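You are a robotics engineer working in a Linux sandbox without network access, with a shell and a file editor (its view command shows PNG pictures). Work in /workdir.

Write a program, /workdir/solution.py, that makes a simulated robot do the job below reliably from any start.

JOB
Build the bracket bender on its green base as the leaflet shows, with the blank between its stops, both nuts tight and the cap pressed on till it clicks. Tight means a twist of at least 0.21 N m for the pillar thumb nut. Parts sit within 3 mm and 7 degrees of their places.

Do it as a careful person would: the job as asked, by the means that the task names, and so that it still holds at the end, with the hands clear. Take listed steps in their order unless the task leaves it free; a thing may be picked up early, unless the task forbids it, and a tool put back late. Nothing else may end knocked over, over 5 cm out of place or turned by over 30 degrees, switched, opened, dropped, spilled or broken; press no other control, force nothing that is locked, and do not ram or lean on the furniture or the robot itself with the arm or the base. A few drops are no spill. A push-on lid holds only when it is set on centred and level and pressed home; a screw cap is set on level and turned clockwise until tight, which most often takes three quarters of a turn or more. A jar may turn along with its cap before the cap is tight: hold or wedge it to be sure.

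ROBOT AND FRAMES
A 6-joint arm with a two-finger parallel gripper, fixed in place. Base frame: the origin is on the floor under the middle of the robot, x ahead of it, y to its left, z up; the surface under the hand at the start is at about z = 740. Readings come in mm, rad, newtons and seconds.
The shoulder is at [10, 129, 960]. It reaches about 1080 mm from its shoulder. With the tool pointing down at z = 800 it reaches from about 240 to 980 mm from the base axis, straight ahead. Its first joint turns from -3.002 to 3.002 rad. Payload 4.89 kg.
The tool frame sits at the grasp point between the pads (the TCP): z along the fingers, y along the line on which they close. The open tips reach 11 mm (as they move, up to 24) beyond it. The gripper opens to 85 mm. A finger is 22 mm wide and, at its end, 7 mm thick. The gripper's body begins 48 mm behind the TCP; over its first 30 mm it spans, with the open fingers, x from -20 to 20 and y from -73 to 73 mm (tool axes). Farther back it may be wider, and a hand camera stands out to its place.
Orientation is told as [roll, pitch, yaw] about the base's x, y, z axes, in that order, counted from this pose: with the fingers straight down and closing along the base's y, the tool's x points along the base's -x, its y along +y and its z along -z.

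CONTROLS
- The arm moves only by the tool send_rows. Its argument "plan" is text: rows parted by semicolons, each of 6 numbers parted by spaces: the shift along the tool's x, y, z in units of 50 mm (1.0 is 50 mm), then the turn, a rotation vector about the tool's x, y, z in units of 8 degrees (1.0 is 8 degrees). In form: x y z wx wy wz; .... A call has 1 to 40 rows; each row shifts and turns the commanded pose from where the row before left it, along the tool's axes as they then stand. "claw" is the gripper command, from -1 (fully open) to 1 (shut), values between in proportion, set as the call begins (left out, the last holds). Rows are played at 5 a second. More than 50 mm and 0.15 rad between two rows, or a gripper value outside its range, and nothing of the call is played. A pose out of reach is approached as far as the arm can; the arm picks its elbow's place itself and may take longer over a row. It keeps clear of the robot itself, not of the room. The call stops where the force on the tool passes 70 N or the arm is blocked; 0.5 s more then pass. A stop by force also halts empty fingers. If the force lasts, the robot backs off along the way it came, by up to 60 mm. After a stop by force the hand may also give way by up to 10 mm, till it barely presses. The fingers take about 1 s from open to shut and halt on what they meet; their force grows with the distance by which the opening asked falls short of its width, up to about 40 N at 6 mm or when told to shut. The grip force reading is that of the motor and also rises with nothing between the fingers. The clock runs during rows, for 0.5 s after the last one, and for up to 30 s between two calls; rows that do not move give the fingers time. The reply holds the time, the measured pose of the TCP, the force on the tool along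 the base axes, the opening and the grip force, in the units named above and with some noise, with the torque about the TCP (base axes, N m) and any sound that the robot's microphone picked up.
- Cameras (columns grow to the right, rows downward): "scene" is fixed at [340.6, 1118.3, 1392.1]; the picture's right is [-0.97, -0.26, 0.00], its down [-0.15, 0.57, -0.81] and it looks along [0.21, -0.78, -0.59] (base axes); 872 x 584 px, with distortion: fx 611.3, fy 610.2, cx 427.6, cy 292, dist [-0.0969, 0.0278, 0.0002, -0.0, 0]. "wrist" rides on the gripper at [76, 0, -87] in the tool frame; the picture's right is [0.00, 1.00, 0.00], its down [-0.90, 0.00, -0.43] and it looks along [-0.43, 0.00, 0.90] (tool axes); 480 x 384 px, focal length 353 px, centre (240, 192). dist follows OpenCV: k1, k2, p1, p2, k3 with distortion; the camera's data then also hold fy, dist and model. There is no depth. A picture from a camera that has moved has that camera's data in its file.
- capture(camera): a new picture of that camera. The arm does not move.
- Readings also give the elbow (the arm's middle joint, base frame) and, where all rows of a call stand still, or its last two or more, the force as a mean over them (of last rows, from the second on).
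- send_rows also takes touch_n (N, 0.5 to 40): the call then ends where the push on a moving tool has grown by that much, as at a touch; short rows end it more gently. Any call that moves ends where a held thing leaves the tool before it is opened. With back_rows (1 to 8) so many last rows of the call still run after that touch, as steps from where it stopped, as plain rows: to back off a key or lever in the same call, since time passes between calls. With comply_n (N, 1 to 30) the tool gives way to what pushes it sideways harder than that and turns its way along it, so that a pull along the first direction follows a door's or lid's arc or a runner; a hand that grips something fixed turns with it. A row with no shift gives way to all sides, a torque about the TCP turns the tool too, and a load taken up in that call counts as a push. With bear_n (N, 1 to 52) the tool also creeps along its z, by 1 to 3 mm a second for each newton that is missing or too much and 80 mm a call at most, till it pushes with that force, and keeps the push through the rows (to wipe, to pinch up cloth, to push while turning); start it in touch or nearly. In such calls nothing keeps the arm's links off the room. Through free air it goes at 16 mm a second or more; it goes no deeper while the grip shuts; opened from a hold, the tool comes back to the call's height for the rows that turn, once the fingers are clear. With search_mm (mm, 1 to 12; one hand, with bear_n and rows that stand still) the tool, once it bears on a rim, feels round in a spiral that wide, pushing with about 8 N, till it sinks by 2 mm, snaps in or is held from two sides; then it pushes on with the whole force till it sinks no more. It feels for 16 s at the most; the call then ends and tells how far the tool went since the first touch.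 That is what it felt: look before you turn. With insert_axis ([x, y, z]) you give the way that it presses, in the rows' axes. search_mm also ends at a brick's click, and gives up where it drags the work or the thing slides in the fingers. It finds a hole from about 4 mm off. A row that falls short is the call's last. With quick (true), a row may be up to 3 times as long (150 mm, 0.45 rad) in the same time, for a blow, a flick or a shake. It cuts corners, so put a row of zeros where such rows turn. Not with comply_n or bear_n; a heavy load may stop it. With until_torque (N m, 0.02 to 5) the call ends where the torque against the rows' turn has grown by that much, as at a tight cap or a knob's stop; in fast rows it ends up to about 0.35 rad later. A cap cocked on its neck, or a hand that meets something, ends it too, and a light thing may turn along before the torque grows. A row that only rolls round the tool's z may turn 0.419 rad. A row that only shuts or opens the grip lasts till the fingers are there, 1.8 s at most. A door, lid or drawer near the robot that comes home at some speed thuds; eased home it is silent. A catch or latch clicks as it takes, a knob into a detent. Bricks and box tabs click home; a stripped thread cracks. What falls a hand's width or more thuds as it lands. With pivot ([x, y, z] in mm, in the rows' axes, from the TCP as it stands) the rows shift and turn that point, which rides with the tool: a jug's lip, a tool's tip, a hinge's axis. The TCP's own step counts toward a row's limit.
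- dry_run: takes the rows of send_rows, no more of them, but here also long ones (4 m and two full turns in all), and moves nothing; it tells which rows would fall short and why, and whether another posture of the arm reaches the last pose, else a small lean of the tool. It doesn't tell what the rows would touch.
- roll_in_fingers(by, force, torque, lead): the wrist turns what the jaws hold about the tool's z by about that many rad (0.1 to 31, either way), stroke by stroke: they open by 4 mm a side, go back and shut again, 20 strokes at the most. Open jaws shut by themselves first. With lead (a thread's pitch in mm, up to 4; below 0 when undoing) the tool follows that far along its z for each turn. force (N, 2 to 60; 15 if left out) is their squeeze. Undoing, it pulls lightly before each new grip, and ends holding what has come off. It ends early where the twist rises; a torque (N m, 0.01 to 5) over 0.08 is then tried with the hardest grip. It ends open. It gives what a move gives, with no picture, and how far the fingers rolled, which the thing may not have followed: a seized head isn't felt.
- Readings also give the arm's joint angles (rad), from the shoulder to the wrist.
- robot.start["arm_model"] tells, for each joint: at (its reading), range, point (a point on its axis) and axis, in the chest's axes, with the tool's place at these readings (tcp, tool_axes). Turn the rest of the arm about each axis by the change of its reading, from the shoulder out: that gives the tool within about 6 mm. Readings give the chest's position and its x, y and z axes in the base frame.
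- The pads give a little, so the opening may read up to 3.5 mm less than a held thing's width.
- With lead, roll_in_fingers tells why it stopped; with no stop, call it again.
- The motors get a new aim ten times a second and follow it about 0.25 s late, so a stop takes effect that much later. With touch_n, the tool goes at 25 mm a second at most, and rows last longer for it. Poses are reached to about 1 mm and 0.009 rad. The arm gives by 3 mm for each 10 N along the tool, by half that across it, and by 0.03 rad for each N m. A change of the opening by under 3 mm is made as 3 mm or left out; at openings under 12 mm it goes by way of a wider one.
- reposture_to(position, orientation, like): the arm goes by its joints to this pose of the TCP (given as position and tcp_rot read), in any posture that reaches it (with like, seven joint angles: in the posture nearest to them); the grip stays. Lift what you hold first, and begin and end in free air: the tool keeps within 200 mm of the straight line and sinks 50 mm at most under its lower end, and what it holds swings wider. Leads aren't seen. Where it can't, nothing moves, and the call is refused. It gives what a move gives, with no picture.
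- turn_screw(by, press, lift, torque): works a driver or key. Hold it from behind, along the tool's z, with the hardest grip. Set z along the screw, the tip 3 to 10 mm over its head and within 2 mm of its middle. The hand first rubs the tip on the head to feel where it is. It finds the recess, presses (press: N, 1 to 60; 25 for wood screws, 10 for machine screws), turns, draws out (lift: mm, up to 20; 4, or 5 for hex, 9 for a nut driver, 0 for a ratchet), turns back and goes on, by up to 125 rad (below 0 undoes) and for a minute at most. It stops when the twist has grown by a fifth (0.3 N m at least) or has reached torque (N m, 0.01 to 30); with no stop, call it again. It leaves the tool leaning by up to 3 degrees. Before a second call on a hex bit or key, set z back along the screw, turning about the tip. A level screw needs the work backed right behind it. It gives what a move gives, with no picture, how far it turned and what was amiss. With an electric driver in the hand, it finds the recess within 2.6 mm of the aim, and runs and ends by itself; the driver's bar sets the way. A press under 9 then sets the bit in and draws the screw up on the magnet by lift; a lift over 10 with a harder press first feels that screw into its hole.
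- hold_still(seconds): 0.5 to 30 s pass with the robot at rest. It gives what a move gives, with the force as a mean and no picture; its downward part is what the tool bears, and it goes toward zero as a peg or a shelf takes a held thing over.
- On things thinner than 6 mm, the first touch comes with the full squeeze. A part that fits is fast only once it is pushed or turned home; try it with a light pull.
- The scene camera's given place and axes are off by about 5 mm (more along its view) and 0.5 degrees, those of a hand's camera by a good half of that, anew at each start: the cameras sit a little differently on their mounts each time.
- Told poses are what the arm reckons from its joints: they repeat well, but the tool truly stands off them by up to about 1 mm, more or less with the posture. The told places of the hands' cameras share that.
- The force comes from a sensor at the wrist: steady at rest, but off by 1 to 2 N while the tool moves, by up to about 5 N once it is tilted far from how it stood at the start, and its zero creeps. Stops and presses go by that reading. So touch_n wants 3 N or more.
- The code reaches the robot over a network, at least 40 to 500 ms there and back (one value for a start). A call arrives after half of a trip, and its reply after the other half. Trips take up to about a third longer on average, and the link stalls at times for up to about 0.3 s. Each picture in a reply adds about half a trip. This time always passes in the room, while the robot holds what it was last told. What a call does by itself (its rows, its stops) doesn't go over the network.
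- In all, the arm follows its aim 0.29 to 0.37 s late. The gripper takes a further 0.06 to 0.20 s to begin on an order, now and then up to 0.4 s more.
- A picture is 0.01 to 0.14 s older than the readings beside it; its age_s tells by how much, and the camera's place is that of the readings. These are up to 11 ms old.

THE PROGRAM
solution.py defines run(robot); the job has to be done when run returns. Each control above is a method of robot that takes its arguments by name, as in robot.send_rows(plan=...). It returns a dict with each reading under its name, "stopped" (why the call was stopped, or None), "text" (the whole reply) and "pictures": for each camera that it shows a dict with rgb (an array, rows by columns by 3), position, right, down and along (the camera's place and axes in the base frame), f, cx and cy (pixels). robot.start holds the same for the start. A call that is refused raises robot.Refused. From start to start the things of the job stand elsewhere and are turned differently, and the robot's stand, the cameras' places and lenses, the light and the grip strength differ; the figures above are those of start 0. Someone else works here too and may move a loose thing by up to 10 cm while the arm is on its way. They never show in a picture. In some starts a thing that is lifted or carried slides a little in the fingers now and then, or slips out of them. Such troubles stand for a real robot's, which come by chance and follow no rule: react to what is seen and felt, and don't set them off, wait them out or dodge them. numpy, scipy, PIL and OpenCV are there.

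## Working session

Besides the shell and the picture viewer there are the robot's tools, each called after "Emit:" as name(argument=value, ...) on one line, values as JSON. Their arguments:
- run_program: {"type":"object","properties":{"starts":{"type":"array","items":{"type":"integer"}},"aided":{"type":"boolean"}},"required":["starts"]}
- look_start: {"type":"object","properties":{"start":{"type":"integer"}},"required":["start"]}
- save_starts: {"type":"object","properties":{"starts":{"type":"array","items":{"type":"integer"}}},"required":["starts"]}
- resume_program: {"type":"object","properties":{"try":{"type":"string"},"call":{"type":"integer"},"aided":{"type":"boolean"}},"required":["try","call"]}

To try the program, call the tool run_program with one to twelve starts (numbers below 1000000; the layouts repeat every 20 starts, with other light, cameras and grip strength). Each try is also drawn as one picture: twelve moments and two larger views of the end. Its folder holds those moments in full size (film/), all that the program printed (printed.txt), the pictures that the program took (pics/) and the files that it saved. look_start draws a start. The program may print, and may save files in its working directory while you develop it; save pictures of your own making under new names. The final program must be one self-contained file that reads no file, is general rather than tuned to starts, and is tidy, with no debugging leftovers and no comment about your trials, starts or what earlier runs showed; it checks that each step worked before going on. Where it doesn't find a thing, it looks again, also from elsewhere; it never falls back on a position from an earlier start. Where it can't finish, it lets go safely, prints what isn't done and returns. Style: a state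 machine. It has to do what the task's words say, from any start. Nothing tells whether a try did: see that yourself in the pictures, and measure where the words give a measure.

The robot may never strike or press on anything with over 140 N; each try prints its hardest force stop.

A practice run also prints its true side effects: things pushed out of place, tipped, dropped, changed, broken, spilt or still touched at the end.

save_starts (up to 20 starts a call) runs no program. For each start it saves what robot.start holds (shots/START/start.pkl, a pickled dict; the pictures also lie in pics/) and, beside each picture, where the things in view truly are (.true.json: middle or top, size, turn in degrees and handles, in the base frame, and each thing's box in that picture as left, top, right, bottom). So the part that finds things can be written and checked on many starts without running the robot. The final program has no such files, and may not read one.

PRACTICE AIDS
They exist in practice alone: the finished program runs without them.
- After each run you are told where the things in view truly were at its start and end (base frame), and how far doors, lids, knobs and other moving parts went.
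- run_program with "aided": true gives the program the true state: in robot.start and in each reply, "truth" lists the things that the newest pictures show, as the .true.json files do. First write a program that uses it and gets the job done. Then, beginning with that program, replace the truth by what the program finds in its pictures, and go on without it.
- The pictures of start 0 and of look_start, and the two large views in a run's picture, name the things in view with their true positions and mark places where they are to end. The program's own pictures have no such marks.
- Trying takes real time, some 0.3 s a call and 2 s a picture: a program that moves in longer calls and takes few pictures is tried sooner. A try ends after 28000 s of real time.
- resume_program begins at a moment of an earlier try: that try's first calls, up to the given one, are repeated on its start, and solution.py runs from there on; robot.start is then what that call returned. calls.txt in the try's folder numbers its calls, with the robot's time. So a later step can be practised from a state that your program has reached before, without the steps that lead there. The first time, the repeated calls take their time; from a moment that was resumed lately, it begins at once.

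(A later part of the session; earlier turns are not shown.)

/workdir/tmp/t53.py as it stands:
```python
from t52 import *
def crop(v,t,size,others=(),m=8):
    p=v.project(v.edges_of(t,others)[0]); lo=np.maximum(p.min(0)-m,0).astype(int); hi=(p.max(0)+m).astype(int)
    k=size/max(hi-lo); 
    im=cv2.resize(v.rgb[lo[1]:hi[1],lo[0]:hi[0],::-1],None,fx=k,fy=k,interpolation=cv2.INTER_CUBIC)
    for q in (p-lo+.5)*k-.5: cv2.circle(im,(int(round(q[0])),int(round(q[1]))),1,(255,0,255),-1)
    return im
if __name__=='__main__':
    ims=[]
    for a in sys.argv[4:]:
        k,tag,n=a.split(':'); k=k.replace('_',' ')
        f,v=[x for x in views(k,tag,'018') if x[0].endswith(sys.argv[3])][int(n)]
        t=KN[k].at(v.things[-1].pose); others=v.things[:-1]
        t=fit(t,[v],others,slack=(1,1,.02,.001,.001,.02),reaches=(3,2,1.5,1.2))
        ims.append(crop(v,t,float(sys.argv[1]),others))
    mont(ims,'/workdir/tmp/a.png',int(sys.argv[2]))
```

View /workdir/tmp/a.png

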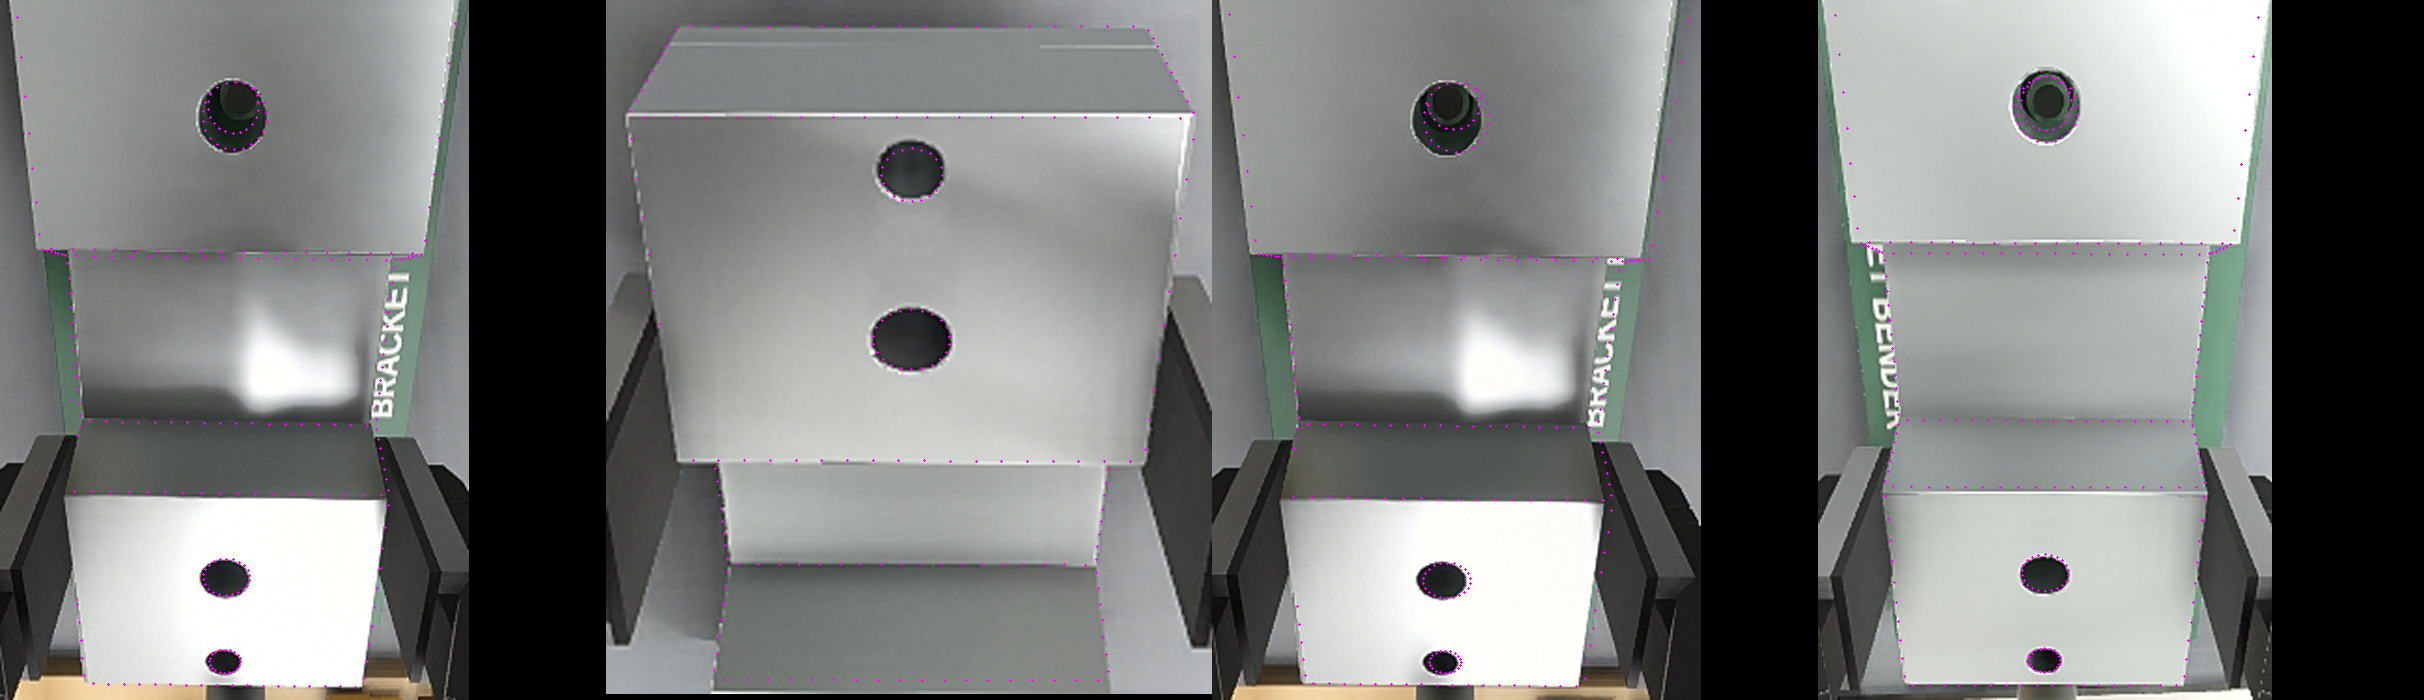

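```bash
cd /workdir; cat tmp/t62.py; cat tmp/t60.py; cat tmp/ts.py; cat tmp/t52.py | head -40; cat src/30_view.py
```

```text
from t60 import *
from t53 import crop
def free(held,v):
    axes=v.tool[:3,:3]; out=[]
    for z,s in itertools.product((0,2.5,5),(0,0.06,0.12,0.2)):
        g=carry(v.tool,[0,0,tip_reach(56)-7]); side=np.sign(((held.middle-g)@axes)[0])
        t=held.at(nudged(held.pose,np.r_[0,0,-z,-side*s*axes[:,1]],g))
        t=fit(t,[v],slack=(2,.3,3,.002,.1,.004),reaches=(6,4,2.5,1.5,1.2),axes=axes); out.append((support(t,[v]),t))
    return max(out,key=lambda p:p[0])
if __name__=='__main__':
  ims=[]
  for f,v in views(sys.argv[1],'load','01[89]'):
    if lean(v.tool@DOWN)>.1: continue
    h=v.things[-1]; axes=v.tool[:3,:3]; s,t=free(h,v); x=v.d.get('truth') and tr(v,h); bs=x and tr(v,v.things[0])
    print(f[1:3],f[-2:],'%.2f'%s,((t.middle-h.middle)@axes).round(1),np.degrees(rotvec(inverse(v.tool)@t.pose@inverse(h.pose)@v.tool))[1].round(1),
          *((((np.array(x['centre'])-h.middle-(np.array(bs['centre'])-v.things[0].middle if bs else 0))@axes).round(1),x['tilt']) if x else ()))
    if f in ('019_start93','018_start76') and len(ims)<4: ims.append(crop(v,t,700))
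  mont(ims,'/workdir/tmp/a.png',4) if ims else 0
from t52 import *
import collections
NAMES={'channel die':'die','scribed bracket blank':'blank','punch plate':'plate','forming punch':'punch','steel dowel':'dowel','blank stop':'stop','spring seat':'spring seat','urethane spring':'spring','guide bush':'bush','pillar washer':'washer','striking cap':'cap','pillar thumb nut':'nut','bender base':'base'}
def tr(v,t):
    T=v.d['truth']; T=T['things'] if isinstance(T,dict) and 'things' in T else T
    if isinstance(T,dict): T=T['wrist']
    c=[x for x in T if NAMES.get(x['name'])==t.kind.name]
    return min(c,key=lambda x:np.linalg.norm(np.array(x['centre'])-t.middle)) if c else None
if __name__=='__main__':
  for kind in ('dowel','die','stop','blank','spring seat','spring','plate','bush','punch','washer','nut','cap'):
    out=[];A=[]
    for f,v in views(kind,'aim','019'):
        x=tr(v,v.things[-1])
        if x and np.linalg.norm(np.array(x['centre'])-v.things[-1].middle)<5: A.append((np.array(x['centre'])-v.things[-1].middle)@v.tool[:3,:3])
    D=[]
    for f,v in views(kind,'load','019'):
        h=v.things[-1]; x=tr(v,h)
        if x and lean(v.tool@DOWN)<.1:
            d=(np.array(x['centre'])-h.middle)@v.tool[:3,:3]
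            if np.linalg.norm(d)<30: D.append(np.r_[d,x['tilt']]); out.append('%s:%.1f/%.1f%s'%(f[-2:],d[0],d[2],'t%d'%x['tilt'] if x['tilt']%180 else '')) if abs(d[0]-np.median(A,0)[0])>1.3 or abs(d[2]-np.median(A,0)[2])>1.5 or x['tilt']%180>2 else 0
    print(kind,'aim',np.median(A,0).round(1),np.std(A,0).round(1),'load',len(D),np.median(D,0).round(1),' '.join(out[:22]))
# ts.py folder... : replay the first two scans offline (no close looks) and compare with the truth
from vv import *
import bb,re,collections
NAMES={'channel die':'die','scribed bracket blank':'blank','punch plate':'plate','forming punch':'punch','steel dowel':'dowel','blank stop':'stop','spring seat':'spring seat','urethane spring':'spring','guide bush':'bush','pillar washer':'washer'}
def truth(st):
    txt=open('/workdir/tmp/survey.txt').read().split('== %d '%(st%20))[1].split('==')[0]
    return [(NAMES[m[1]],np.array(eval(m[2]))) for m in re.finditer(r'\n    ([a-z ]+) (\[[^\]]*\])',txt) if m[1] in NAMES]
class R: pass
def state(folder,name,k=0):
    f=open('/workdir/runs/%s/states.pkl'%folder,'rb')
    while True:
        n,s,d=pickle.load(f)
        if s==name:
            k-=1
            if k<0: break
    r=R(); r.start=pickle.load(open('/workdir/runs/%s/first.pkl'%folder,'rb')); b=Builder(r); memo={}
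    for o,dd in zip((b,b.bench,b.arm),d):
        for a,v in dd.items(): setattr(o,a,unplain(v,memo))
    b.arm.can=lambda *a:True
    return b
if __name__=='__main__':
  verbose='-v' in sys.argv
  if not verbose: bb.log=lambda *a:None
  for folder in [a for a in sys.argv[1:] if a!='-v']:
    b=state(folder,'find_parts').bench; t0=time.time()
    S=[int(g.split('/v')[1][:3]) for g in sorted(glob.glob('../runs/%s/v*_scan.pkl'%folder))][:12]; asked=[]
    def look(p,dist,yaw=None,swing=0):
        if dist==290: return lv(folder,S.pop(0))
        asked.append(p); v=lv(folder,1); v.pose=shift(5000,0,0)@v.pose; return v
    b.look=look
    for board in b.boards: b.scan(board.middle,[h[0] for h in HOMES[board.kind]])
    T=truth(int(folder.split('start')[1])); L=list(b.loose); out=[]
    for n,p in T:
        m=[t for t in L if t.kind.name==n and np.linalg.norm(t.middle-p)<4.5]
        if m: L.remove(m[0])
        else: out.append('%s %s%s'%('doubt' if any(np.linalg.norm(a-p)<15 for a in asked) else 'MISS',n,p))
    c=collections.Counter(t.kind.name for t in b.loose)
    out+=['EXTRA '+ps(t) for t in L if t.kind.name not in('nut','cap','washer') or lean(t.pose)>.1]+['no '+k for k,n in (('nut',2),('cap',1),('washer',2)) if c[k]<n]
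    print(folder,'%.0fs'%(time.time()-t0),len(asked)//2,'looks','; '.join(out))
# ortho of top face of part from its aim views
from vv import *
import re
def views(kind,tag,runs='01[78]'):
    for f in sorted(glob.glob('/workdir/runs/%s_start*'%runs)):
        for p in sorted(glob.glob(f+'/v*_%s.pkl'%tag)):
            d=pickle.load(open(p,'rb'))
            if d['things'][-1][0]==kind: yield os.path.basename(f),lv(os.path.basename(f),int(os.path.basename(p)[1:4]))
def ortho(v,pose,z,xr,yr,k):
    X,Y=np.meshgrid(np.arange(xr[0],xr[1],1/k),np.arange(yr[0],yr[1],1/k))
    P=carry(pose,np.stack([X,Y,0*X+z],-1).reshape(-1,3)); q=np.float32(v.project(P)).reshape(*X.shape,2)
    im=cv2.remap(v.rgb[:,:,::-1].copy(),q,None,cv2.INTER_CUBIC)
    for x in range(int(np.ceil(xr[0]/10))*10,int(xr[1]),10):
        for y in range(int(np.ceil(yr[0]/10))*10,int(yr[1]),10): cv2.circle(im,(int((x-xr[0])*k),int((y-yr[0])*k)),1,(255,0,255),-1)
    return im
if __name__=='__main__':
    ims=[]
    for f,v in list(views('plate','aim'))[:8]:
        t=v.things[-1]; pose=t.pose
        if carry(inverse(pose),v.eye)[0]<0: pose=pose@turn(z=np.pi)
        im=ortho(v,pose,11.8,(-30,115),(-32,32),5); cv2.putText(im,f,(3,14),0,.5,(0,0,255),1); ims.append(im)
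    mont(ims,'/workdir/tmp/a.png',2)

# ---------------------------------------------------------------- pictures

def camera_pose(picture):
    pose = shift(*picture["position"])
    u, _, vt = np.linalg.svd(np.array([picture["right"], picture["down"], picture["along"]], float).T)
    pose[:3, :3] = u @ vt
    return pose


class View:
    """A picture, with the pose of its camera and the fingers that stand in its way."""

    def __init__(self, picture, tool, width, correction=np.eye(4)):
        self.lens = np.array([[picture["f"], 0, picture["cx"] - 0.5],
                              [0, picture.get("fy", picture["f"]), picture["cy"] - 0.5], [0, 0, 1]])
        self.rgb = np.ascontiguousarray(picture["rgb"])
        if picture.get("dist") is not None:
            self.rgb = cv2.undistort(self.rgb, self.lens, np.array(picture["dist"]))
        self.brightness = np.log(np.percentile(self.rgb[::8, ::8, 1], 75) + 8)
        self.told = camera_pose(picture)
        self.pose, self.tool = self.told @ correction, tool
        self.screens = [Thing(FINGER, self.tool @ pose) for pose in finger_poses(width)]
        self.size, self.mask = self.rgb.shape[1::-1], np.full(self.rgb.shape[:2], 255, np.uint8)

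    @property
    def eye(self):
        return self.pose[:3, 3]

    def project(self, points):
        local = (points - self.eye) @ self.pose[:3, :3] @ self.lens.T
        return local[..., :2] / np.maximum(local[..., 2:], 1.0)

    def covers(self, point, radius):
        """Whether some of the ground within this radius of a point may be in the picture."""
        margin = radius * self.lens[0, 0] / np.linalg.norm(point - self.eye)
        return (abs(self.project(point) - self.lens[:2, 2]) < self.lens[:2, 2] + 0.5 * margin).all()

    def shows(self, points, others=()):
        """Which of the points lie in the picture with nothing in front of them."""
        pixels = self.project(points)
        seen = ((pixels >= 2) & (pixels <= np.array(self.size) - 3)).all(-1)
        if not seen.any():
            return seen
        middle = points[seen].mean(0)
        size = np.linalg.norm(points[seen] - middle, axis=1).max()
        ray = self.eye - middle
        for other in itertools.chain(self.screens, others):
            offset = other.middle - middle
            off_ray = np.linalg.norm(offset - ray * np.clip(offset @ ray / (ray @ ray), 0, 1))
            if off_ray < size + other.shape.size and seen.any():
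                back = inverse(other.pose)
                seen[seen] = ~other.shape.hides(carry(back, points[seen]), carry(back, self.eye))
        return seen

    def sample(self, image, pixels):
        pixels = np.float32(pixels).reshape(len(pixels), -1, 2)
        return cv2.remap(image, pixels, None, cv2.INTER_LINEAR, borderMode=cv2.BORDER_REPLICATE)

    def laid_flat(self, image, corner, step, count, z, border=cv2.BORDER_CONSTANT):
        """An image of this view, laid on a square of the level plane at height z."""
        plane = self.lens @ self.pose[:3, :3].T @ np.c_[np.eye(3)[:, :2] * step, [*corner, z] - self.eye]
        return cv2.warpPerspective(image, plane, (count, count), flags=cv2.INTER_LINEAR | cv2.WARP_INVERSE_MAP,
                                   borderMode=border)

    def edges_of(self, thing, others=()):
        """The middles of the visible edge strokes of a thing, and their halves in the picture."""
        points, halves = thing.shape.edges(carry(inverse(thing.pose), self.eye))
        points, halves = carry(thing.pose, points), halves @ thing.pose[:3, :3].T
        seen = self.shows(points, others)
        return points[seen], self.project((points + halves)[seen]) - self.project(points[seen])

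    def slopes(self, points, normals, reach):
        """Offsets along each point's normal (px, in halves), and how steeply the colour changes there."""
        offsets = np.arange(-np.ceil(reach) - 1.25, np.ceil(reach) + 1.3, 0.5)
        pixels = self.project(points)[:, None] + offsets[:, None] * normals[:, None]
        along = 0.7 * across(normals)[:, None]
        colour = sum(self.sample(self.rgb, pixels + k * along).astype(np.float32) for k in (-1, 0, 1))
        colour = np.log(colour / 3 + 30)
        return offsets[:-3] + 0.75, np.linalg.norm(colour[:, 3:] - colour[:, :-3], axis=2)

    def find_edges(self, points, normals, reach):
        """How far along each normal the picture's edge lies (px), and how strong it is."""
        offsets, slope = self.slopes(points, normals, reach)
        before, here, after = slope[:, :-2], slope[:, 1:-1], slope[:, 2:]
        peak = (here > before) & (here >= after)
        where = offsets[1:-1] + 0.25 * (before - after) / np.minimum(before - 2 * here + after, -1e-6) * peak
        merit = peak * here / (here + 0.15) * np.exp(-(where / reach) ** 2) * (abs(where) <= reach)
        rows, best = np.arange(len(points)), merit.argmax(1)
        return where[rows, best], here[rows, best] * (merit[rows, best] > 0)

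    def levers(self, points, normals, about):
        """How each edge point moves along its normal (px) per shift and per turn about a point."""
        here = self.project(points)
        pull = np.stack([((self.project(points + 0.05 * e) - here) * normals).sum(1) for e in np.eye(3)], 1) / 0.05
        return np.hstack([pull, np.cross(points - about, pull)])

    def blot(self, thing, rim):
        """Masks the pixels that a thing made of prisms covers."""
        for solid in thing.shape.solids:
            corners = carry(thing.pose, np.vstack([solid.foot, solid.top]))
            outline = cv2.convexHull(np.int32(self.project(corners).clip(-9e3, 9e3)))
            cv2.fillConvexPoly(self.mask, outline, 0)
            cv2.polylines(self.mask, [outline], True, 0, rim)

    def explain(self, things, known):
        """Masks the pixels that the fingers, the edges of these things and the faces of large ones account for."""
        for finger in self.screens:
            self.blot(finger, 9)
        for thing in things:
            points, halves = self.edges_of(thing, [other for other in known if other is not thing])
            strokes = self.project(points)[:, None] + halves[:, None] * [[-1], [1]]
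            cv2.polylines(self.mask, list(np.int32(strokes * 16)), False, 0, 3, shift=4)
            if thing.kind in (LEAFLET, DIE, BLANK, PLATE):
                self.blot(thing, 9 if thing.kind is LEAFLET else 1)
            if thing.kind is BASE:
                self.blot(Thing(LETTERING, thing.pose), 1)


def across(vectors):
    return unit(vectors[:, ::-1] * [1, -1])
```

```bash
cd /workdir; for f in runs/01[789]_start*; do echo "== $f"; awk '/^TAKE.* die /{p=1} /^CHOOSE/{p=0} p' $f/log.txt | grep -E "lifted|load \*|bottom|SEARCH|TROUBLE|shut|parked" | cut -c1-110 | awk '{$1=$1};1' | tr '\n' '|' | cut -c1-700; echo; done
```

```text
== runs/017_start60

== runs/017_start61
shut 56.10 39.70 [0.3, -1.0, 0.5]|lifted 56.10 [-0.1, 0.0, -4.3] [0.13, -0.03, -0.02]|load * 0.54 [-0.75 -0.1 5.38] [ 0.04 7.26 -0.01] 56.10|bottom False [ 0.66 0.61 -1.02] 0.00 [-0.8, -2.8, 0.1]|

== runs/017_start64
shut 56.00 30.90 [0.5, 0.4, 2.5]|lifted 56.00 [0.0, -0.1, -3.5] [0.07, 0.06, 0.0]|load * 0.53 [ 1.99 -0.13 0.65] [-0.01 0.07 0.02] 56.00|bottom True [0.21 0.34 0.01] 0.00 [-1.0, -0.7, 0.7]|

== runs/017_start66
shut 55.90 31.40 [-1.8, -0.3, 4.7]|lifted 55.90 [-0.8, 0.5, -3.5] [0.03, -0.12, 0.0]|load * 0.41 [0.51 0.08 0.5 ] [ 0.02 0.03 -0.06] 55.90|bottom True [-0.21 0.07 -0.01] 0.00 [-1.0, 0.0, -1.6]|

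== runs/017_start67
TROUBLE the fingers met something beside the die|shut 56.40 40.00 [0.7, 0.9, 4.1]|lifted 56.00 [0.1, -0.1, -3.2] [0.12, 0.03, -0.02]|load * 0.53 [0.82 0.2 1.15] [-0.04 -2.23 0.27] 56.00|bottom False [-0.41 0.21 -0.26] 0.00 [-0.4, 0.6, 0.6]|

== runs/017_start68
shut 55.90 36.70 [-1.1, 0.0, 4.3]|lifted 55.90 [-0.3, 0.4, -4.2] [0.04, -0.04, -0.02]|load * 0.48 [-0.09 -0.2 0.2 ] [ 0.03 0.07 -0.01] 55.90|bottom False [ 0.16 -0.26 0.31] 0.00 [-0.5, -0.7, 2.0]|

== runs/017_start69
shut 56.20 19.40 [-1.2, 0.0, 1.1]|lifted 56.20 [-0.1, 0.4, -4.1] [0.05, -0.01, 0.0]|load * 0.53 [-0.27 -0.53 1.83] [-0.03 -2.39 0.13] 56.20|bottom True [ 0.2 0.52 -0.11] 0.00 [-0.6, 0.2, -2.3]|

== runs/017_start71
shut 56.00 24.90 [-0.4, 1.0, 0.4]|lifted 56.00 [-0.2, 0.3, -4.0] [-0.15, -0.02, 0.0]|load * 0.48 [ 0.9 -0.11 2.53] [0. 2.49 0.05] 56.00|bottom False [-0.67 -0.39 -0.52] 0.00 [-1.1, -0.7, 1.7]|

== runs/017_start72
shut 56.00 27.30 [0.1, -0.2, 1.1]|lifted 56.00 [-0.2, -0.3, -4.1] [0.15, -0.03, 0.0]|load * 0.50 [-0.39 -0.54 2.57] [-0.04 -2.45 0.36] 56.00|bottom False [ 0.53 0.91 -0.26] 0.00 [0.0, -0.2, -1.3]|

== runs/017_start74

== runs/017_start76
shut 56.10 35.40 [0.4, -0.2, 0.2]|lifted 56.10 [0.2, 0.4, -4.1] [0.05, 0.03, -0.03]|TROUBLE the arm did not arrive (stopped in row 5: the held thing left the tool)|shut 56.10 35.50 [-0.6, -0.4, 1.0]|lifted 56.10 [0.0, -0.2, -3.9] [-0.1, 0.01, -0.01]|load * 0.32 [-1.23 -0.91 3.06] [0. 0.18 0.09] 56.10|bottom False [ 0.27 0.13 -1.95] 0.00 [0.2, 2.2, -1.2]|

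== runs/017_start79
shut 56.00 26.60 [0.3, 0.0, 1.0]|lifted 56.00 [0.0, -0.7, -3.3] [0.18, 0.0, 0.01]|load * 0.49 [ 0.13 -0.15 0.27] [-0.02 0.02 -0.1 ] 56.00|bottom False [-0.63 -0.12 0.34] 0.00 [-0.5, 0.6, 3.8]|

== runs/018_start60
shut 56.00 35.70 [-2.8, -0.6, 0.6]|lifted 56.00 [-1.0, 0.2, -4.3] [0.04, -0.17, -0.02]|load * 0.45 [-0.22 -0.56 1.68] [-0.04 -2.36 0.2 ] 56.00|bottom False [-0.42 0.17 -0.6 ] 0.00 [-2.8, -0.4, 2.6]|

== runs/018_start61
shut 56.10 39.40 [0.6, 0.6, 0.1]|lifted 56.10 [0.0, 0.0, -4.5] [0.13, -0.01, -0.01]|load * 0.46 [-0.61 -0.13 0.43] [ 0.01 -0.01 -0.11] 56.10|bottom False [ 0.59 -0. -0.6 ] 0.00 [0.2, 0.1, 0.0]|

== runs/018_start62
shut 55.90 42.00 [2.9, -0.4, 2.4]|lifted 55.90 [0.1, -0.1, -4.1] [0.12, 0.02, 0.02]|load * 0.47 [ 0.42 -0.04 0.3 ] [ 0.01 -0.02 -0.2 ] 55.90|bottom False [-0.66 0.06 0.07] 0.00 [-0.7, 0.2, 2.5]|

== runs/018_start64
shut 56.00 31.20 [-0.3, -0.7, 0.9]|lifted 56.00 [-0.3, 0.4, -3.6] [0.02, 0.06, -0.01]|load * 0.56 [1.96 0.01 0.25] [-0.01 -0.3 0.2 ] 56.00|bottom False [ 0.07 -0.11 -0.1 ] 0.00 [0.4, -1.3, 3.8]|

== runs/018_start66
shut 55.90 32.50 [-2.5, -0.5, 2.5]|lifted 55.90 [-0.3, -0.2, -4.0] [0.15, -0.07, 0.01]|load * 0.47 [0.08 0.26 1.17] [ 0.08 -0.14 -0.22] 55.90|bottom False [-0.25 0.14 -0.99] 0.00 [-0.3, -0.2, -0.2]|

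== runs/018_start67
shut 56.00 40.10 [-0.4, 0.0, 3.8]|lifted 56.00 [-0.1, 0.6, -3.6] [0.02, -0.01, -0.03]|load * 0.56 [ 1.29 0.19 -1.97] [-0.02 -0.26 0.3 ] 56.00|bottom False [ 0.02 -0.1 -0.32] 0.00 [0.0, 0.6, 0.5]|

== runs/018_start71
shut 56.00 24.80 [0.0, 0.7, 1.3]|lifted 56.00 [-0.2, 0.6, -3.9] [0.04, -0.03, 0.0]|load * 0.50 [ 1.07 -0.32 0.57] [-0. -0.44 -0.05] 56.00|bottom False [ 0.68 0.35 -0.13] 0.00 [-0.7, -0.4, 0.1]|

== runs/018_start72
shut 56.00 27.20 [-1.3, -0.8, 1.3]|lifted 56.00 [0.1, -0.2, -4.3] [0.14, 0.0, -0.02]|load * 0.43 [ 0.25 -0.08 0.18] [-0.07 -0.06 0.1 ] 56.00|bottom False [-0.01 -0.67 0.06] 0.00 [-0.6, 0.5, 2.1]|

== runs/018_start74
shut 55.90 24.30 [-2.6, -0.7, 2.6]|lifted 55.90 [0.2, -0.5, -4.0] [0.17, 0.05, -0.02]|load * 0.28 [-0.86 -0.34 3.57] [-0.02 -6.49 0.07] 55.90|bottom False [-0.54 -0.31 -1.25] 0.00 [-1.3, 0.1, -1.0]|

== runs/018_start75
shut 56.00 26.70 [-0.4, 0.1, 0.7]|lifted 56.00 [-0.4, -0.4, -4.0] [0.15, -0.05, -0.02]|load * 0.56 [-1.14 -0. 0.47] [-0.01 -0.37 -0.23] 56.00|bottom False [0.08 0.23 0.07] 0.00 [-1.8, -0.1, 3.5]|

== runs/018_start76
shut 56.10 36.20 [-3.2, -0.7, 2.9]|lifted 56.10 [0.0, -0.1, -4.5] [0.11, -0.02, -0.03]|load * 0.46 [ 2.49 -0.07 -4.34] [-0.04 0.92 0.29] 56.10|bottom True [ 0.42 -0.72 20.15] 0.00 [0.2, 0.3, -1.6]|SEARCH [ 0.12 -1.94 12.27]|TROUBLE the die is not in its place|shut 56.40 35.30 [-0.4, 0.0, 1.2]|lifted 56.10 [0.4, 0.3, -3.6] [-0.13, 0.07, -0.03]|load * 0.46 [-1.8 -0.59 2.63] [ 0.01 2.43 -0.3 ] 56.10|parked True die (361.1 375.3 751.8) L0.0 Y21.2 0.00 [ 0.53 0.06 -0.53] [0.6, -0.3, -2.5]|shut 56.10 36.20 [-0.1, -0.5, 0.8]|lifted 56.10 [0.0, -0.8, -4.5] [0.16, -0.08, -0.04]|load * 0.31 [ 1.19 -0.33 0.87] [ 0.02 -0.49 -0.05] 56.10|bottom True [ 0.18 -0.07 7.73] 0.00 [0.0, -1.1, -1.7]|SEARCH [-3.61

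== runs/018_start79
shut 56.00 26.50 [2.6, -1.0, 2.7]|lifted 56.00 [-0.4, -0.2, -3.4] [0.12, -0.05, 0.02]|load * 0.56 [ 0.04 -0.13 2.28] [ 0.02 -1.9 -0.28] 56.00|bottom False [-0.31 -0.07 0.06] 0.00 [1.9, -1.0, 1.4]|

== runs/019_start62
shut 55.90 42.50 [1.9, -2.4, 2.3]|lifted 55.90 [-0.2, 0.0, -4.0] [0.09, -0.03, 0.0]|load * 0.51 [0.04 0.04 1.5 ] [-0.01 -0.15 -0.07] 55.90|bottom True [ 0.02 -0.31 0.02] 0.00 [0.2, 0.5, -2.9]|

== runs/019_start67
TROUBLE the fingers met something beside the die|shut 56.00 40.80 [0.3, 0.6, 1.0]|lifted 56.00 [-0.5, 0.5, -3.1] [0.03, -0.07, -0.02]|load * 0.43 [-0.02 0.01 5.82] [-0. -9.46 -0.06] 56.00|load * 0.46 [ 0.14 0.02 -1.35] [-0.03 0. 0.03] 56.00|parked True die (360.6 83.8 751.9) L0.0 Y165.6 0.00 [-0.56 0.39 3.09] [0.0, -0.1, 0.2]|shut 56.00 40.60 [-1.4, 0.5, 4.2]|lifted 56.00 [-0.5, 0.5, -3.3] [-0.08, -0.18, 0.0]|load * 0.52 [-0.18 0.04 0. ] [-0.01 0.05 0.04] 56.00|parked True die (360.6 83.8 751.9) L0.0 Y165.6 0.00 [-0.32 -0.1 0.53] [-0.4, 0.5, -2.7]|shut 56.00 40.50 [-2.2, 1.4, 9.8]|lifted 56.00 [-0.7, 0.4, -2.9] [-0.08, -0.22, 0.02]|load * 0.50 [ 0.16 -0.07 0.01] [ 0. 0.03 -0.06] 56.00|parked

== runs/019_start72
shut 56.00 26.50 [1.0, 0.6, 0.4]|lifted 56.00 [0.5, -0.5, -4.4] [0.18, 0.06, 0.0]|load * 0.45 [ 0.01 -0.15 2.03] [-0.02 -1.59 -0.04] 56.00|bottom False [ 0.15 -0. -0.86] 0.00 [-0.2, 1.0, -0.2]|

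== runs/019_start76
shut 56.10 35.50 [-1.7, -2.0, 1.5]|lifted 56.10 [0.2, 0.2, -4.3] [0.09, 0.03, -0.02]|load * 0.33 [ 0.02 -0.04 1.44] [-0.02 -6.3 0.04] 56.10|load * 0.45 [ 0.1 -0.04 -0.87] [-0.04 -0.03 0. ] 56.10|parked True die (361.5 375.1 751.9) L0.0 Y-158.8 0.00 [0.37 0.11 0.36] [-1.5, 0.7, -0.1]|shut 56.10 35.20 [1.0, 0.8, -0.2]|lifted 56.10 [0.4, -0.5, -4.0] [0.13, -0.05, -0.03]|load * 0.32 [-0. 0.01 -0. ] [ 0.01 -0.07 0.03] 56.10|bottom True [-0.04 0.43 17.34] 0.00 [0.2, -0.4, -4.0]|SEARCH [-0.74 2.23 0.72]|

== runs/019_start83
shut 56.10 40.50 [-1.3, -0.2, 3.5]|lifted 56.10 [0.2, -0.9, -4.1] [0.23, 0.04, -0.01]|load * 0.45 [-0.14 0.03 -0. ] [ 0.05 -0.04 -0.1 ] 56.10|bottom True [0.22 0.01 1.46] 0.00 [-0.1, -0.5, -3.0]|

== runs/019_start85
shut 56.00 35.70 [0.9, 2.1, 1.4]|lifted 56.00 [0.0, 0.4, -4.0] [0.03, -0.01, -0.02]|load * 0.50 [0. 0.05 5.09] [-0.01 -4.22 -0.06] 56.00|bottom False [ 0.53 0.47 -1.27] 0.00 [2.4, 1.0, -2.6]|

== runs/019_start88
shut 55.90 30.60 [0.7, 0.2, 0.6]|lifted 55.90 [-0.6, -0.7, -3.8] [0.2, -0.06, -0.01]|load * 0.37 [ 0.02 -0.07 -1. ] [-0. 0. 0.1] 55.90|bottom True [-0.07 -0.28 1.54] 0.00 [-0.4, -0.6, -1.6]|

== runs/019_start89
shut 56.10 36.40 [-3.6, -0.7, 3.4]|lifted 56.10 [0.1, 0.0, -3.7] [0.09, 0.01, -0.01]|load * 0.32 [-0.13 -0.06 -0. ] [0.02 0.03 0.1 ] 56.10|bottom False [ 0.07 0.06 -1.51] 0.00 [0.0, 0.2, -1.8]|

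== runs/019_start90
shut 56.00 22.50 [-1.4, -2.7, 3.0]|lifted 56.00 [-0.4, -0.5, -3.9] [0.14, 0.02, 0.02]|load * 0.41 [ 0.01 -0.04 1.86] [-0.04 -2.57 0.05] 56.00|bottom False [ 0.58 -0.62 -1.36] 0.00 [-0.9, -0.3, -3.0]|

== runs/019_start93
shut 56.10 21.60 [-1.1, 2.3, 4.2]|lifted 56.10 [0.1, 0.5, -4.0] [0.02, 0.02, 0.01]|load * 0.39 [ 0.01 -0.03 1.92] [-0.02 -0.08 0.01] 56.10|bottom True [ 0.26 -0.22 15.56] 0.00 [-0.1, 0.9, -2.6]|SEARCH [-2.19 -0.01 12.65]|TROUBLE the die does not go in|TROUBLE the base is not in sight|load * 0.29 [-0.06 0.02 7.29] [-0.01 -9.04 0.02] 56.10|parked True die (357.4 246.4 752.7) L0.0 Y-170.4 0.00 [-0.14 -0.63 3.35] [0.4, 0.7, -4.3]|shut 56.10 22.40 [-0.9, 0.4, 2.8]|lifted 56.10 [-0.7, 0.1, -5.0] [-0.01, -0.2, 0.03]|load * 0.53 [ 0. -0.12 1.18] [-0.05 -0.73 0.16] 56.10|TROUBLE the base is not where it was|TROUBLE the base is not in sight|TROUBLE the base is not in sight|TROUBLE the base is not in s

== runs/019_start97

== runs/019_start98
shut 55.90 32.70 [-0.2, -1.3, 0.1]|lifted 55.90 [-0.2, -0.4, -4.3] [0.14, -0.03, -0.02]|load * 0.37 [-0.01 0.01 2.76] [0. 0.12 0. ] 55.90|bottom False [ 0.48 -0.34 -1.71] 0.00 [0.2, -0.2, -3.2]|
```

```bash
cd /workdir; cat src/10_shapes.py; cat tmp/vv.py tmp/t53.py | head -70
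```

```text
# ---------------------------------------------------------------- shapes

class Round:
    """An upright cylinder or cone frustum."""

    def __init__(self, radius, z0, z1, top=None, x=0.0, y=0.0):
        self.r0, self.r1 = radius, radius if top is None else top
        self.z0, self.z1, self.x, self.y = z0, z1, x, y

    def distance(self, p):
        z = p[..., 2]
        radius = self.r0
        if self.r1 != self.r0:
            radius = np.interp(z, (self.z0, self.z1), (self.r0, self.r1))
        side = np.hypot(p[..., 0] - self.x, p[..., 1] - self.y) - radius
        return np.maximum(side, np.maximum(self.z0 - z, z - self.z1))

    def rim(self, radius, z, count):
        a = np.arange(count) * 2 * np.pi / count
        return (np.c_[self.x + radius * np.cos(a), self.y + radius * np.sin(a), np.full(count, z)],
                np.c_[-np.sin(a), np.cos(a), np.zeros(count)] * np.pi * radius / count)

    def edges(self):
        return [self.rim(r, z, int(14 + 2 * r)) for r, z in ((self.r0, self.z0), (self.r1, self.z1))]

    def outline(self, eye):
        """Points on the two lines along which the wall turns away from the eye."""
        dx, dy = eye[0] - self.x, eye[1] - self.y
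        far = np.hypot(dx, dy)
        if self.r0 != self.r1 or far < 1.05 * self.r0 or self.z1 - self.z0 < 3:
            return np.zeros((0, 3))
        z = spread(self.z0, self.z1, 2.0)
        a = np.repeat(np.arctan2(dy, dx) + np.arccos(self.r0 / far) * np.array([-1, 1]), len(z))
        return np.c_[self.x + self.r0 * np.cos(a), self.y + self.r0 * np.sin(a), np.tile(z, 2)]

    def skin(self):
        count = int(8 + self.r0)
        rings = [(np.interp(z, (self.z0, self.z1), (self.r0, self.r1)), z) for z in spread(self.z0, self.z1, 5.0)]
        for radius, z in ((self.r0, self.z0), (self.r1, self.z1)):
            rings += [(r, z) for r in spread(0, radius, 2.5)]
        return np.vstack([self.rim(r, z, count)[0] for r, z in rings])


class Prism:
    """An upright prism over a convex outline, given anticlockwise; it tapers if its top has another outline."""

    def __init__(self, corners, z0, z1, top=None):
        self.z0, self.z1 = z0, z1
        self.foot, self.top = (np.array([[*q, z] for q in ring], float)
                               for ring, z in ((corners, z0), (top or corners, z1)))
        self.normals = unit(np.cross(np.roll(self.foot, -1, 0) - self.foot, self.top - self.foot))
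        self.offsets = (self.normals * self.foot).sum(1)

    def distance(self, p):
        far = np.maximum(self.z0 - p[..., 2], p[..., 2] - self.z1)
        for normal, offset in zip(self.normals, self.offsets):
            far = np.maximum(far, p @ normal - offset)
        return far

    def edges(self):
        found = []
        for starts, ends in ((self.foot, np.roll(self.foot, -1, 0)), (self.top, np.roll(self.top, -1, 0)),
                             (self.foot, self.top)):
            for a, b in zip(starts, ends):
                length = np.linalg.norm(b - a)
                if length > 3:
                    s = spread(0, length, 2.0 + length / 50)
                    found.append((a + np.outer(s, unit(b - a)), np.tile(s[0] * unit(b - a), (len(s), 1))))
        return found

    def outline(self, eye):
        return np.zeros((0, 3))

    def skin(self):
        low, high = self.foot.min(0), self.foot.max(0)
        gap = 3.0 + (high - low).max() / 20
        points = list(itertools.product(spread(low[0], high[0], gap), spread(low[1], high[1], gap), (self.z0, self.z1)))
        for share in spread(0, 1, gap / (self.z1 - self.z0)):
            ring = self.foot + share * (self.top - self.foot)
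            for a, b in zip(ring, np.roll(ring, -1, 0)):
                points += [a + s * unit(b - a) for s in spread(0, np.linalg.norm(b - a), gap)]
        return np.array(points)


def spread(low, high, gap):
    """The middles of about gap-long pieces of a range."""
    count = max(1, int(round((high - low) / gap)))
    return low + (np.arange(count) + 0.5) * (high - low) / count


def block(x0, x1, y0, y1, z0, z1):
    return Prism([(x0, y0), (x1, y0), (x1, y1), (x0, y1)], z0, z1)


def slab(length, width, z0, z1, top=None):
    """A block round the z axis; it tapers if its top has another length and width."""
    foot, top = ([(-x / 2, -y / 2), (x / 2, -y / 2), (x / 2, y / 2), (-x / 2, y / 2)]
                 for x, y in ((length, width), top or (length, width)))
    return Prism(foot, z0, z1, top)


def turned(profile, x=0.0, y=0.0):
    """The frusta of a lathe part whose (radius, height) corners are listed from the foot up."""
    return [Round(r0, z0, z1, r1, x, y) for (r0, z0), (r1, z1) in zip(profile, profile[1:]) if z1 > z0]


class Shape:
    """Solids less cuts, with sample points on its creases and on its skin."""

    def __init__(self, solids, cuts=()):
        self.solids, self.cuts = list(solids), list(cuts)
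        pieces = self.solids + self.cuts
        points, tangents = map(np.vstack, zip(*(edge for piece in pieces for edge in piece.edges())))
        first = np.unique(np.round(points, 2) + 0.0, axis=0, return_index=True)[1]
        points, tangents = points[first], tangents[first]
        u = unit(np.cross(tangents, [0.31, 0.52, 0.8]))
        v = np.cross(unit(tangents), u)
        a = np.linspace(0, 2 * np.pi, 48, endpoint=False)[:, None, None]
        filled = (self.distance(points + 0.15 * (u * np.cos(a) + v * np.sin(a))) < 0).mean(0)
        crease = (filled > 0.1) & (filled < 0.9) & (abs(filled - 0.5) > 0.07)
        self.points, self.tangents = points[crease], tangents[crease]
        skin = np.vstack([piece.skin() for piece in self.solids])
        around = self.distance(skin + 0.2 * np.vstack([np.eye(3), -np.eye(3)])[:, None])
        self.skin = skin[(around.max(0) > 0) & (around.min(0) < 0)]
        self.hull = np.vstack([self.points, self.skin])
        self.low, self.high = self.hull.min(0), self.hull.max(0)
        self.middle = (self.low + self.high) / 2
        self.size = np.linalg.norm(self.hull - self.middle, axis=1).max()
        self.enough = 0.6 * len(self.points)  # how many edge points tell this shape from another

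    def distance(self, p):
        """About how far the points lie outside the shape; below zero inside."""
        far = self.solids[0].distance(p)
        for solid in self.solids[1:]:
            far = np.minimum(far, solid.distance(p))
        for cut in self.cuts:
            far = np.maximum(far, -cut.distance(p))
        return far

    def hides(self, points, eye):
        """Which of the points this shape hides from the eye (all in the shape's own frame)."""
        rays = unit(eye - points)
        with np.errstate(divide="ignore", invalid="ignore"):
            a, b = (self.low - points) / rays, (self.high - points) / rays
        enter = np.maximum(np.nanmax(np.minimum(a, b), 1), 0.5)
        leave = np.minimum(np.nanmin(np.maximum(a, b), 1), np.linalg.norm(eye - points, axis=1))
        hidden = np.zeros(len(points), bool)
        crossing = leave > enter
        if crossing.any():
            share = np.linspace(0.01, 1, 20)[:, None] ** 1.6
            depth = enter[crossing] + share * (leave - enter)[crossing]
            hidden[crossing] = (self.distance(points[crossing] + depth[..., None] * rays[crossing]) < -0.04).any(0)
        return hidden

    def edges(self, eye):
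        """The creases and outlines that face the eye, as the middles and the halves of short strokes."""
        outline = np.vstack([solid.outline(eye) for solid in self.solids])
        outline = outline[self.distance(outline) > -0.05]
        points = np.vstack([self.points, outline])
        tangents = np.vstack([self.tangents, np.tile(UP, (len(outline), 1))])
        seen = ~self.hides(points, eye)
        return points[seen], tangents[seen]


class Thing:
    """A shape at a pose."""

    def __init__(self, shape, pose, kind=None):
        self.shape, self.pose, self.kind = shape, pose, kind

    def at(self, pose):
        return Thing(self.shape, pose, self.kind)

    @property
    def middle(self):
        return carry(self.pose, self.shape.middle)

    @property
    def hull(self):
        return carry(self.pose, self.shape.hull)

    def distance(self, points):
        return self.shape.distance(carry(inverse(self.pose), points))

    def near(self, point, radius):
        local = carry(inverse(self.pose), point)
        return np.linalg.norm(local - np.clip(local, self.shape.low, self.shape.high)) < radius

    def sunk_in(self, others):
        """The share of this thing's skin that lies inside other things."""
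        points, inside = self.hull, False
        for other in others:
            if other.near(self.middle, self.shape.size):
                inside = inside | (other.distance(points) < -2)
        return np.mean(inside)


class Stack:
    """Things that move as one, as a shape in the frame of the first of them."""

    def __init__(self, things):
        self.things = [thing.at(inverse(things[0].pose) @ thing.pose) for thing in things]
        self.middle, self.enough, self.seen = things[0].shape.middle, 50, []

    def edges(self, eye):
        for earlier, edges in self.seen:
            if np.linalg.norm(earlier - eye) < 2:
                return edges
        found = []
        for thing in self.things:
            points, halves = thing.shape.edges(carry(inverse(thing.pose), eye))
            points, halves = carry(thing.pose, points), halves @ thing.pose[:3, :3].T
            for other in self.things:
                if other is not thing and len(points):
                    back = inverse(other.pose)
                    seen = ~other.shape.hides(carry(back, points), carry(back, eye))
                    points, halves = points[seen], halves[seen]
            found.append((points, halves))
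        self.seen.append((eye, tuple(map(np.vstack, zip(*found)))))
        return self.seen[-1][1]
# vv.py folder cols scale n1 n2 ... [crop] [raw]: montage of kept views with overlays
from dl import *
def lv(folder,n):
    f=glob.glob('/workdir/runs/%s/v%03d_*.pkl'%(folder,n))[0]; d=pickle.load(open(f,'rb')); v=View.__new__(View)
    v.rgb=cv2.imdecode(d['jpg'],1); v.lens=d['lens']; v.pose=v.told=d['pose']; v.tool=d['tool']; v.screens=[Thing(FINGER,p) for p in d['screens']]
    v.size=v.rgb.shape[1::-1]; v.mask=np.full(v.rgb.shape[:2],255,np.uint8); v.things=[KN[k].at(p) for k,p in d['things']]; v.d=d; v.brightness=np.log(np.percentile(v.rgb[::8,::8,1],75)+8); return v
if __name__=='__main__':
    a=sys.argv[1:]; ims=[]
    for n in [int(x) for x in a[3:] if x.isdigit()]:
        v=lv(a[0],n); s=float(a[2])
        if 'crop' in a:
            im=draw(v,v.things[-1:],4,crop=25,size=int(s),others=v.things)
            if 'both' in a:
                p=v.project(v.edges_of(v.things[-1],v.things[:-1])[0]); lo=np.maximum(p.min(0)-25,0).astype(int); hi=(p.max(0)+25).astype(int)
                ims.append(cv2.resize(v.rgb[lo[1]:hi[1],lo[0]:hi[0],::-1],im.shape[1::-1],interpolation=cv2.INTER_CUBIC))
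        else: im=draw(v,[] if 'raw' in a else v.things,s)
        cv2.putText(im,str(n),(3,14),0,.5,(0,0,255),1); ims.append(im)
    mont(ims,'/workdir/tmp/a.png',int(a[1]))
from t52 import *
def crop(v,t,size,others=(),m=8):
    p=v.project(v.edges_of(t,others)[0]); lo=np.maximum(p.min(0)-m,0).astype(int); hi=(p.max(0)+m).astype(int)
    k=size/max(hi-lo); 
    im=cv2.resize(v.rgb[lo[1]:hi[1],lo[0]:hi[0],::-1],None,fx=k,fy=k,interpolation=cv2.INTER_CUBIC)
    for q in (p-lo+.5)*k-.5: cv2.circle(im,(int(round(q[0])),int(round(q[1]))),1,(255,0,255),-1)
    return im
if __name__=='__main__':
    ims=[]
    for a in sys.argv[4:]:
        k,tag,n=a.split(':'); k=k.replace('_',' ')
        f,v=[x for x in views(k,tag,'018') if x[0].endswith(sys.argv[3])][int(n)]
        t=KN[k].at(v.things[-1].pose); others=v.things[:-1]
        t=fit(t,[v],others,slack=(1,1,.02,.001,.001,.02),reaches=(3,2,1.5,1.2))
        ims.append(crop(v,t,float(sys.argv[1]),others))
    mont(ims,'/workdir/tmp/a.png',int(sys.argv[2]))
```

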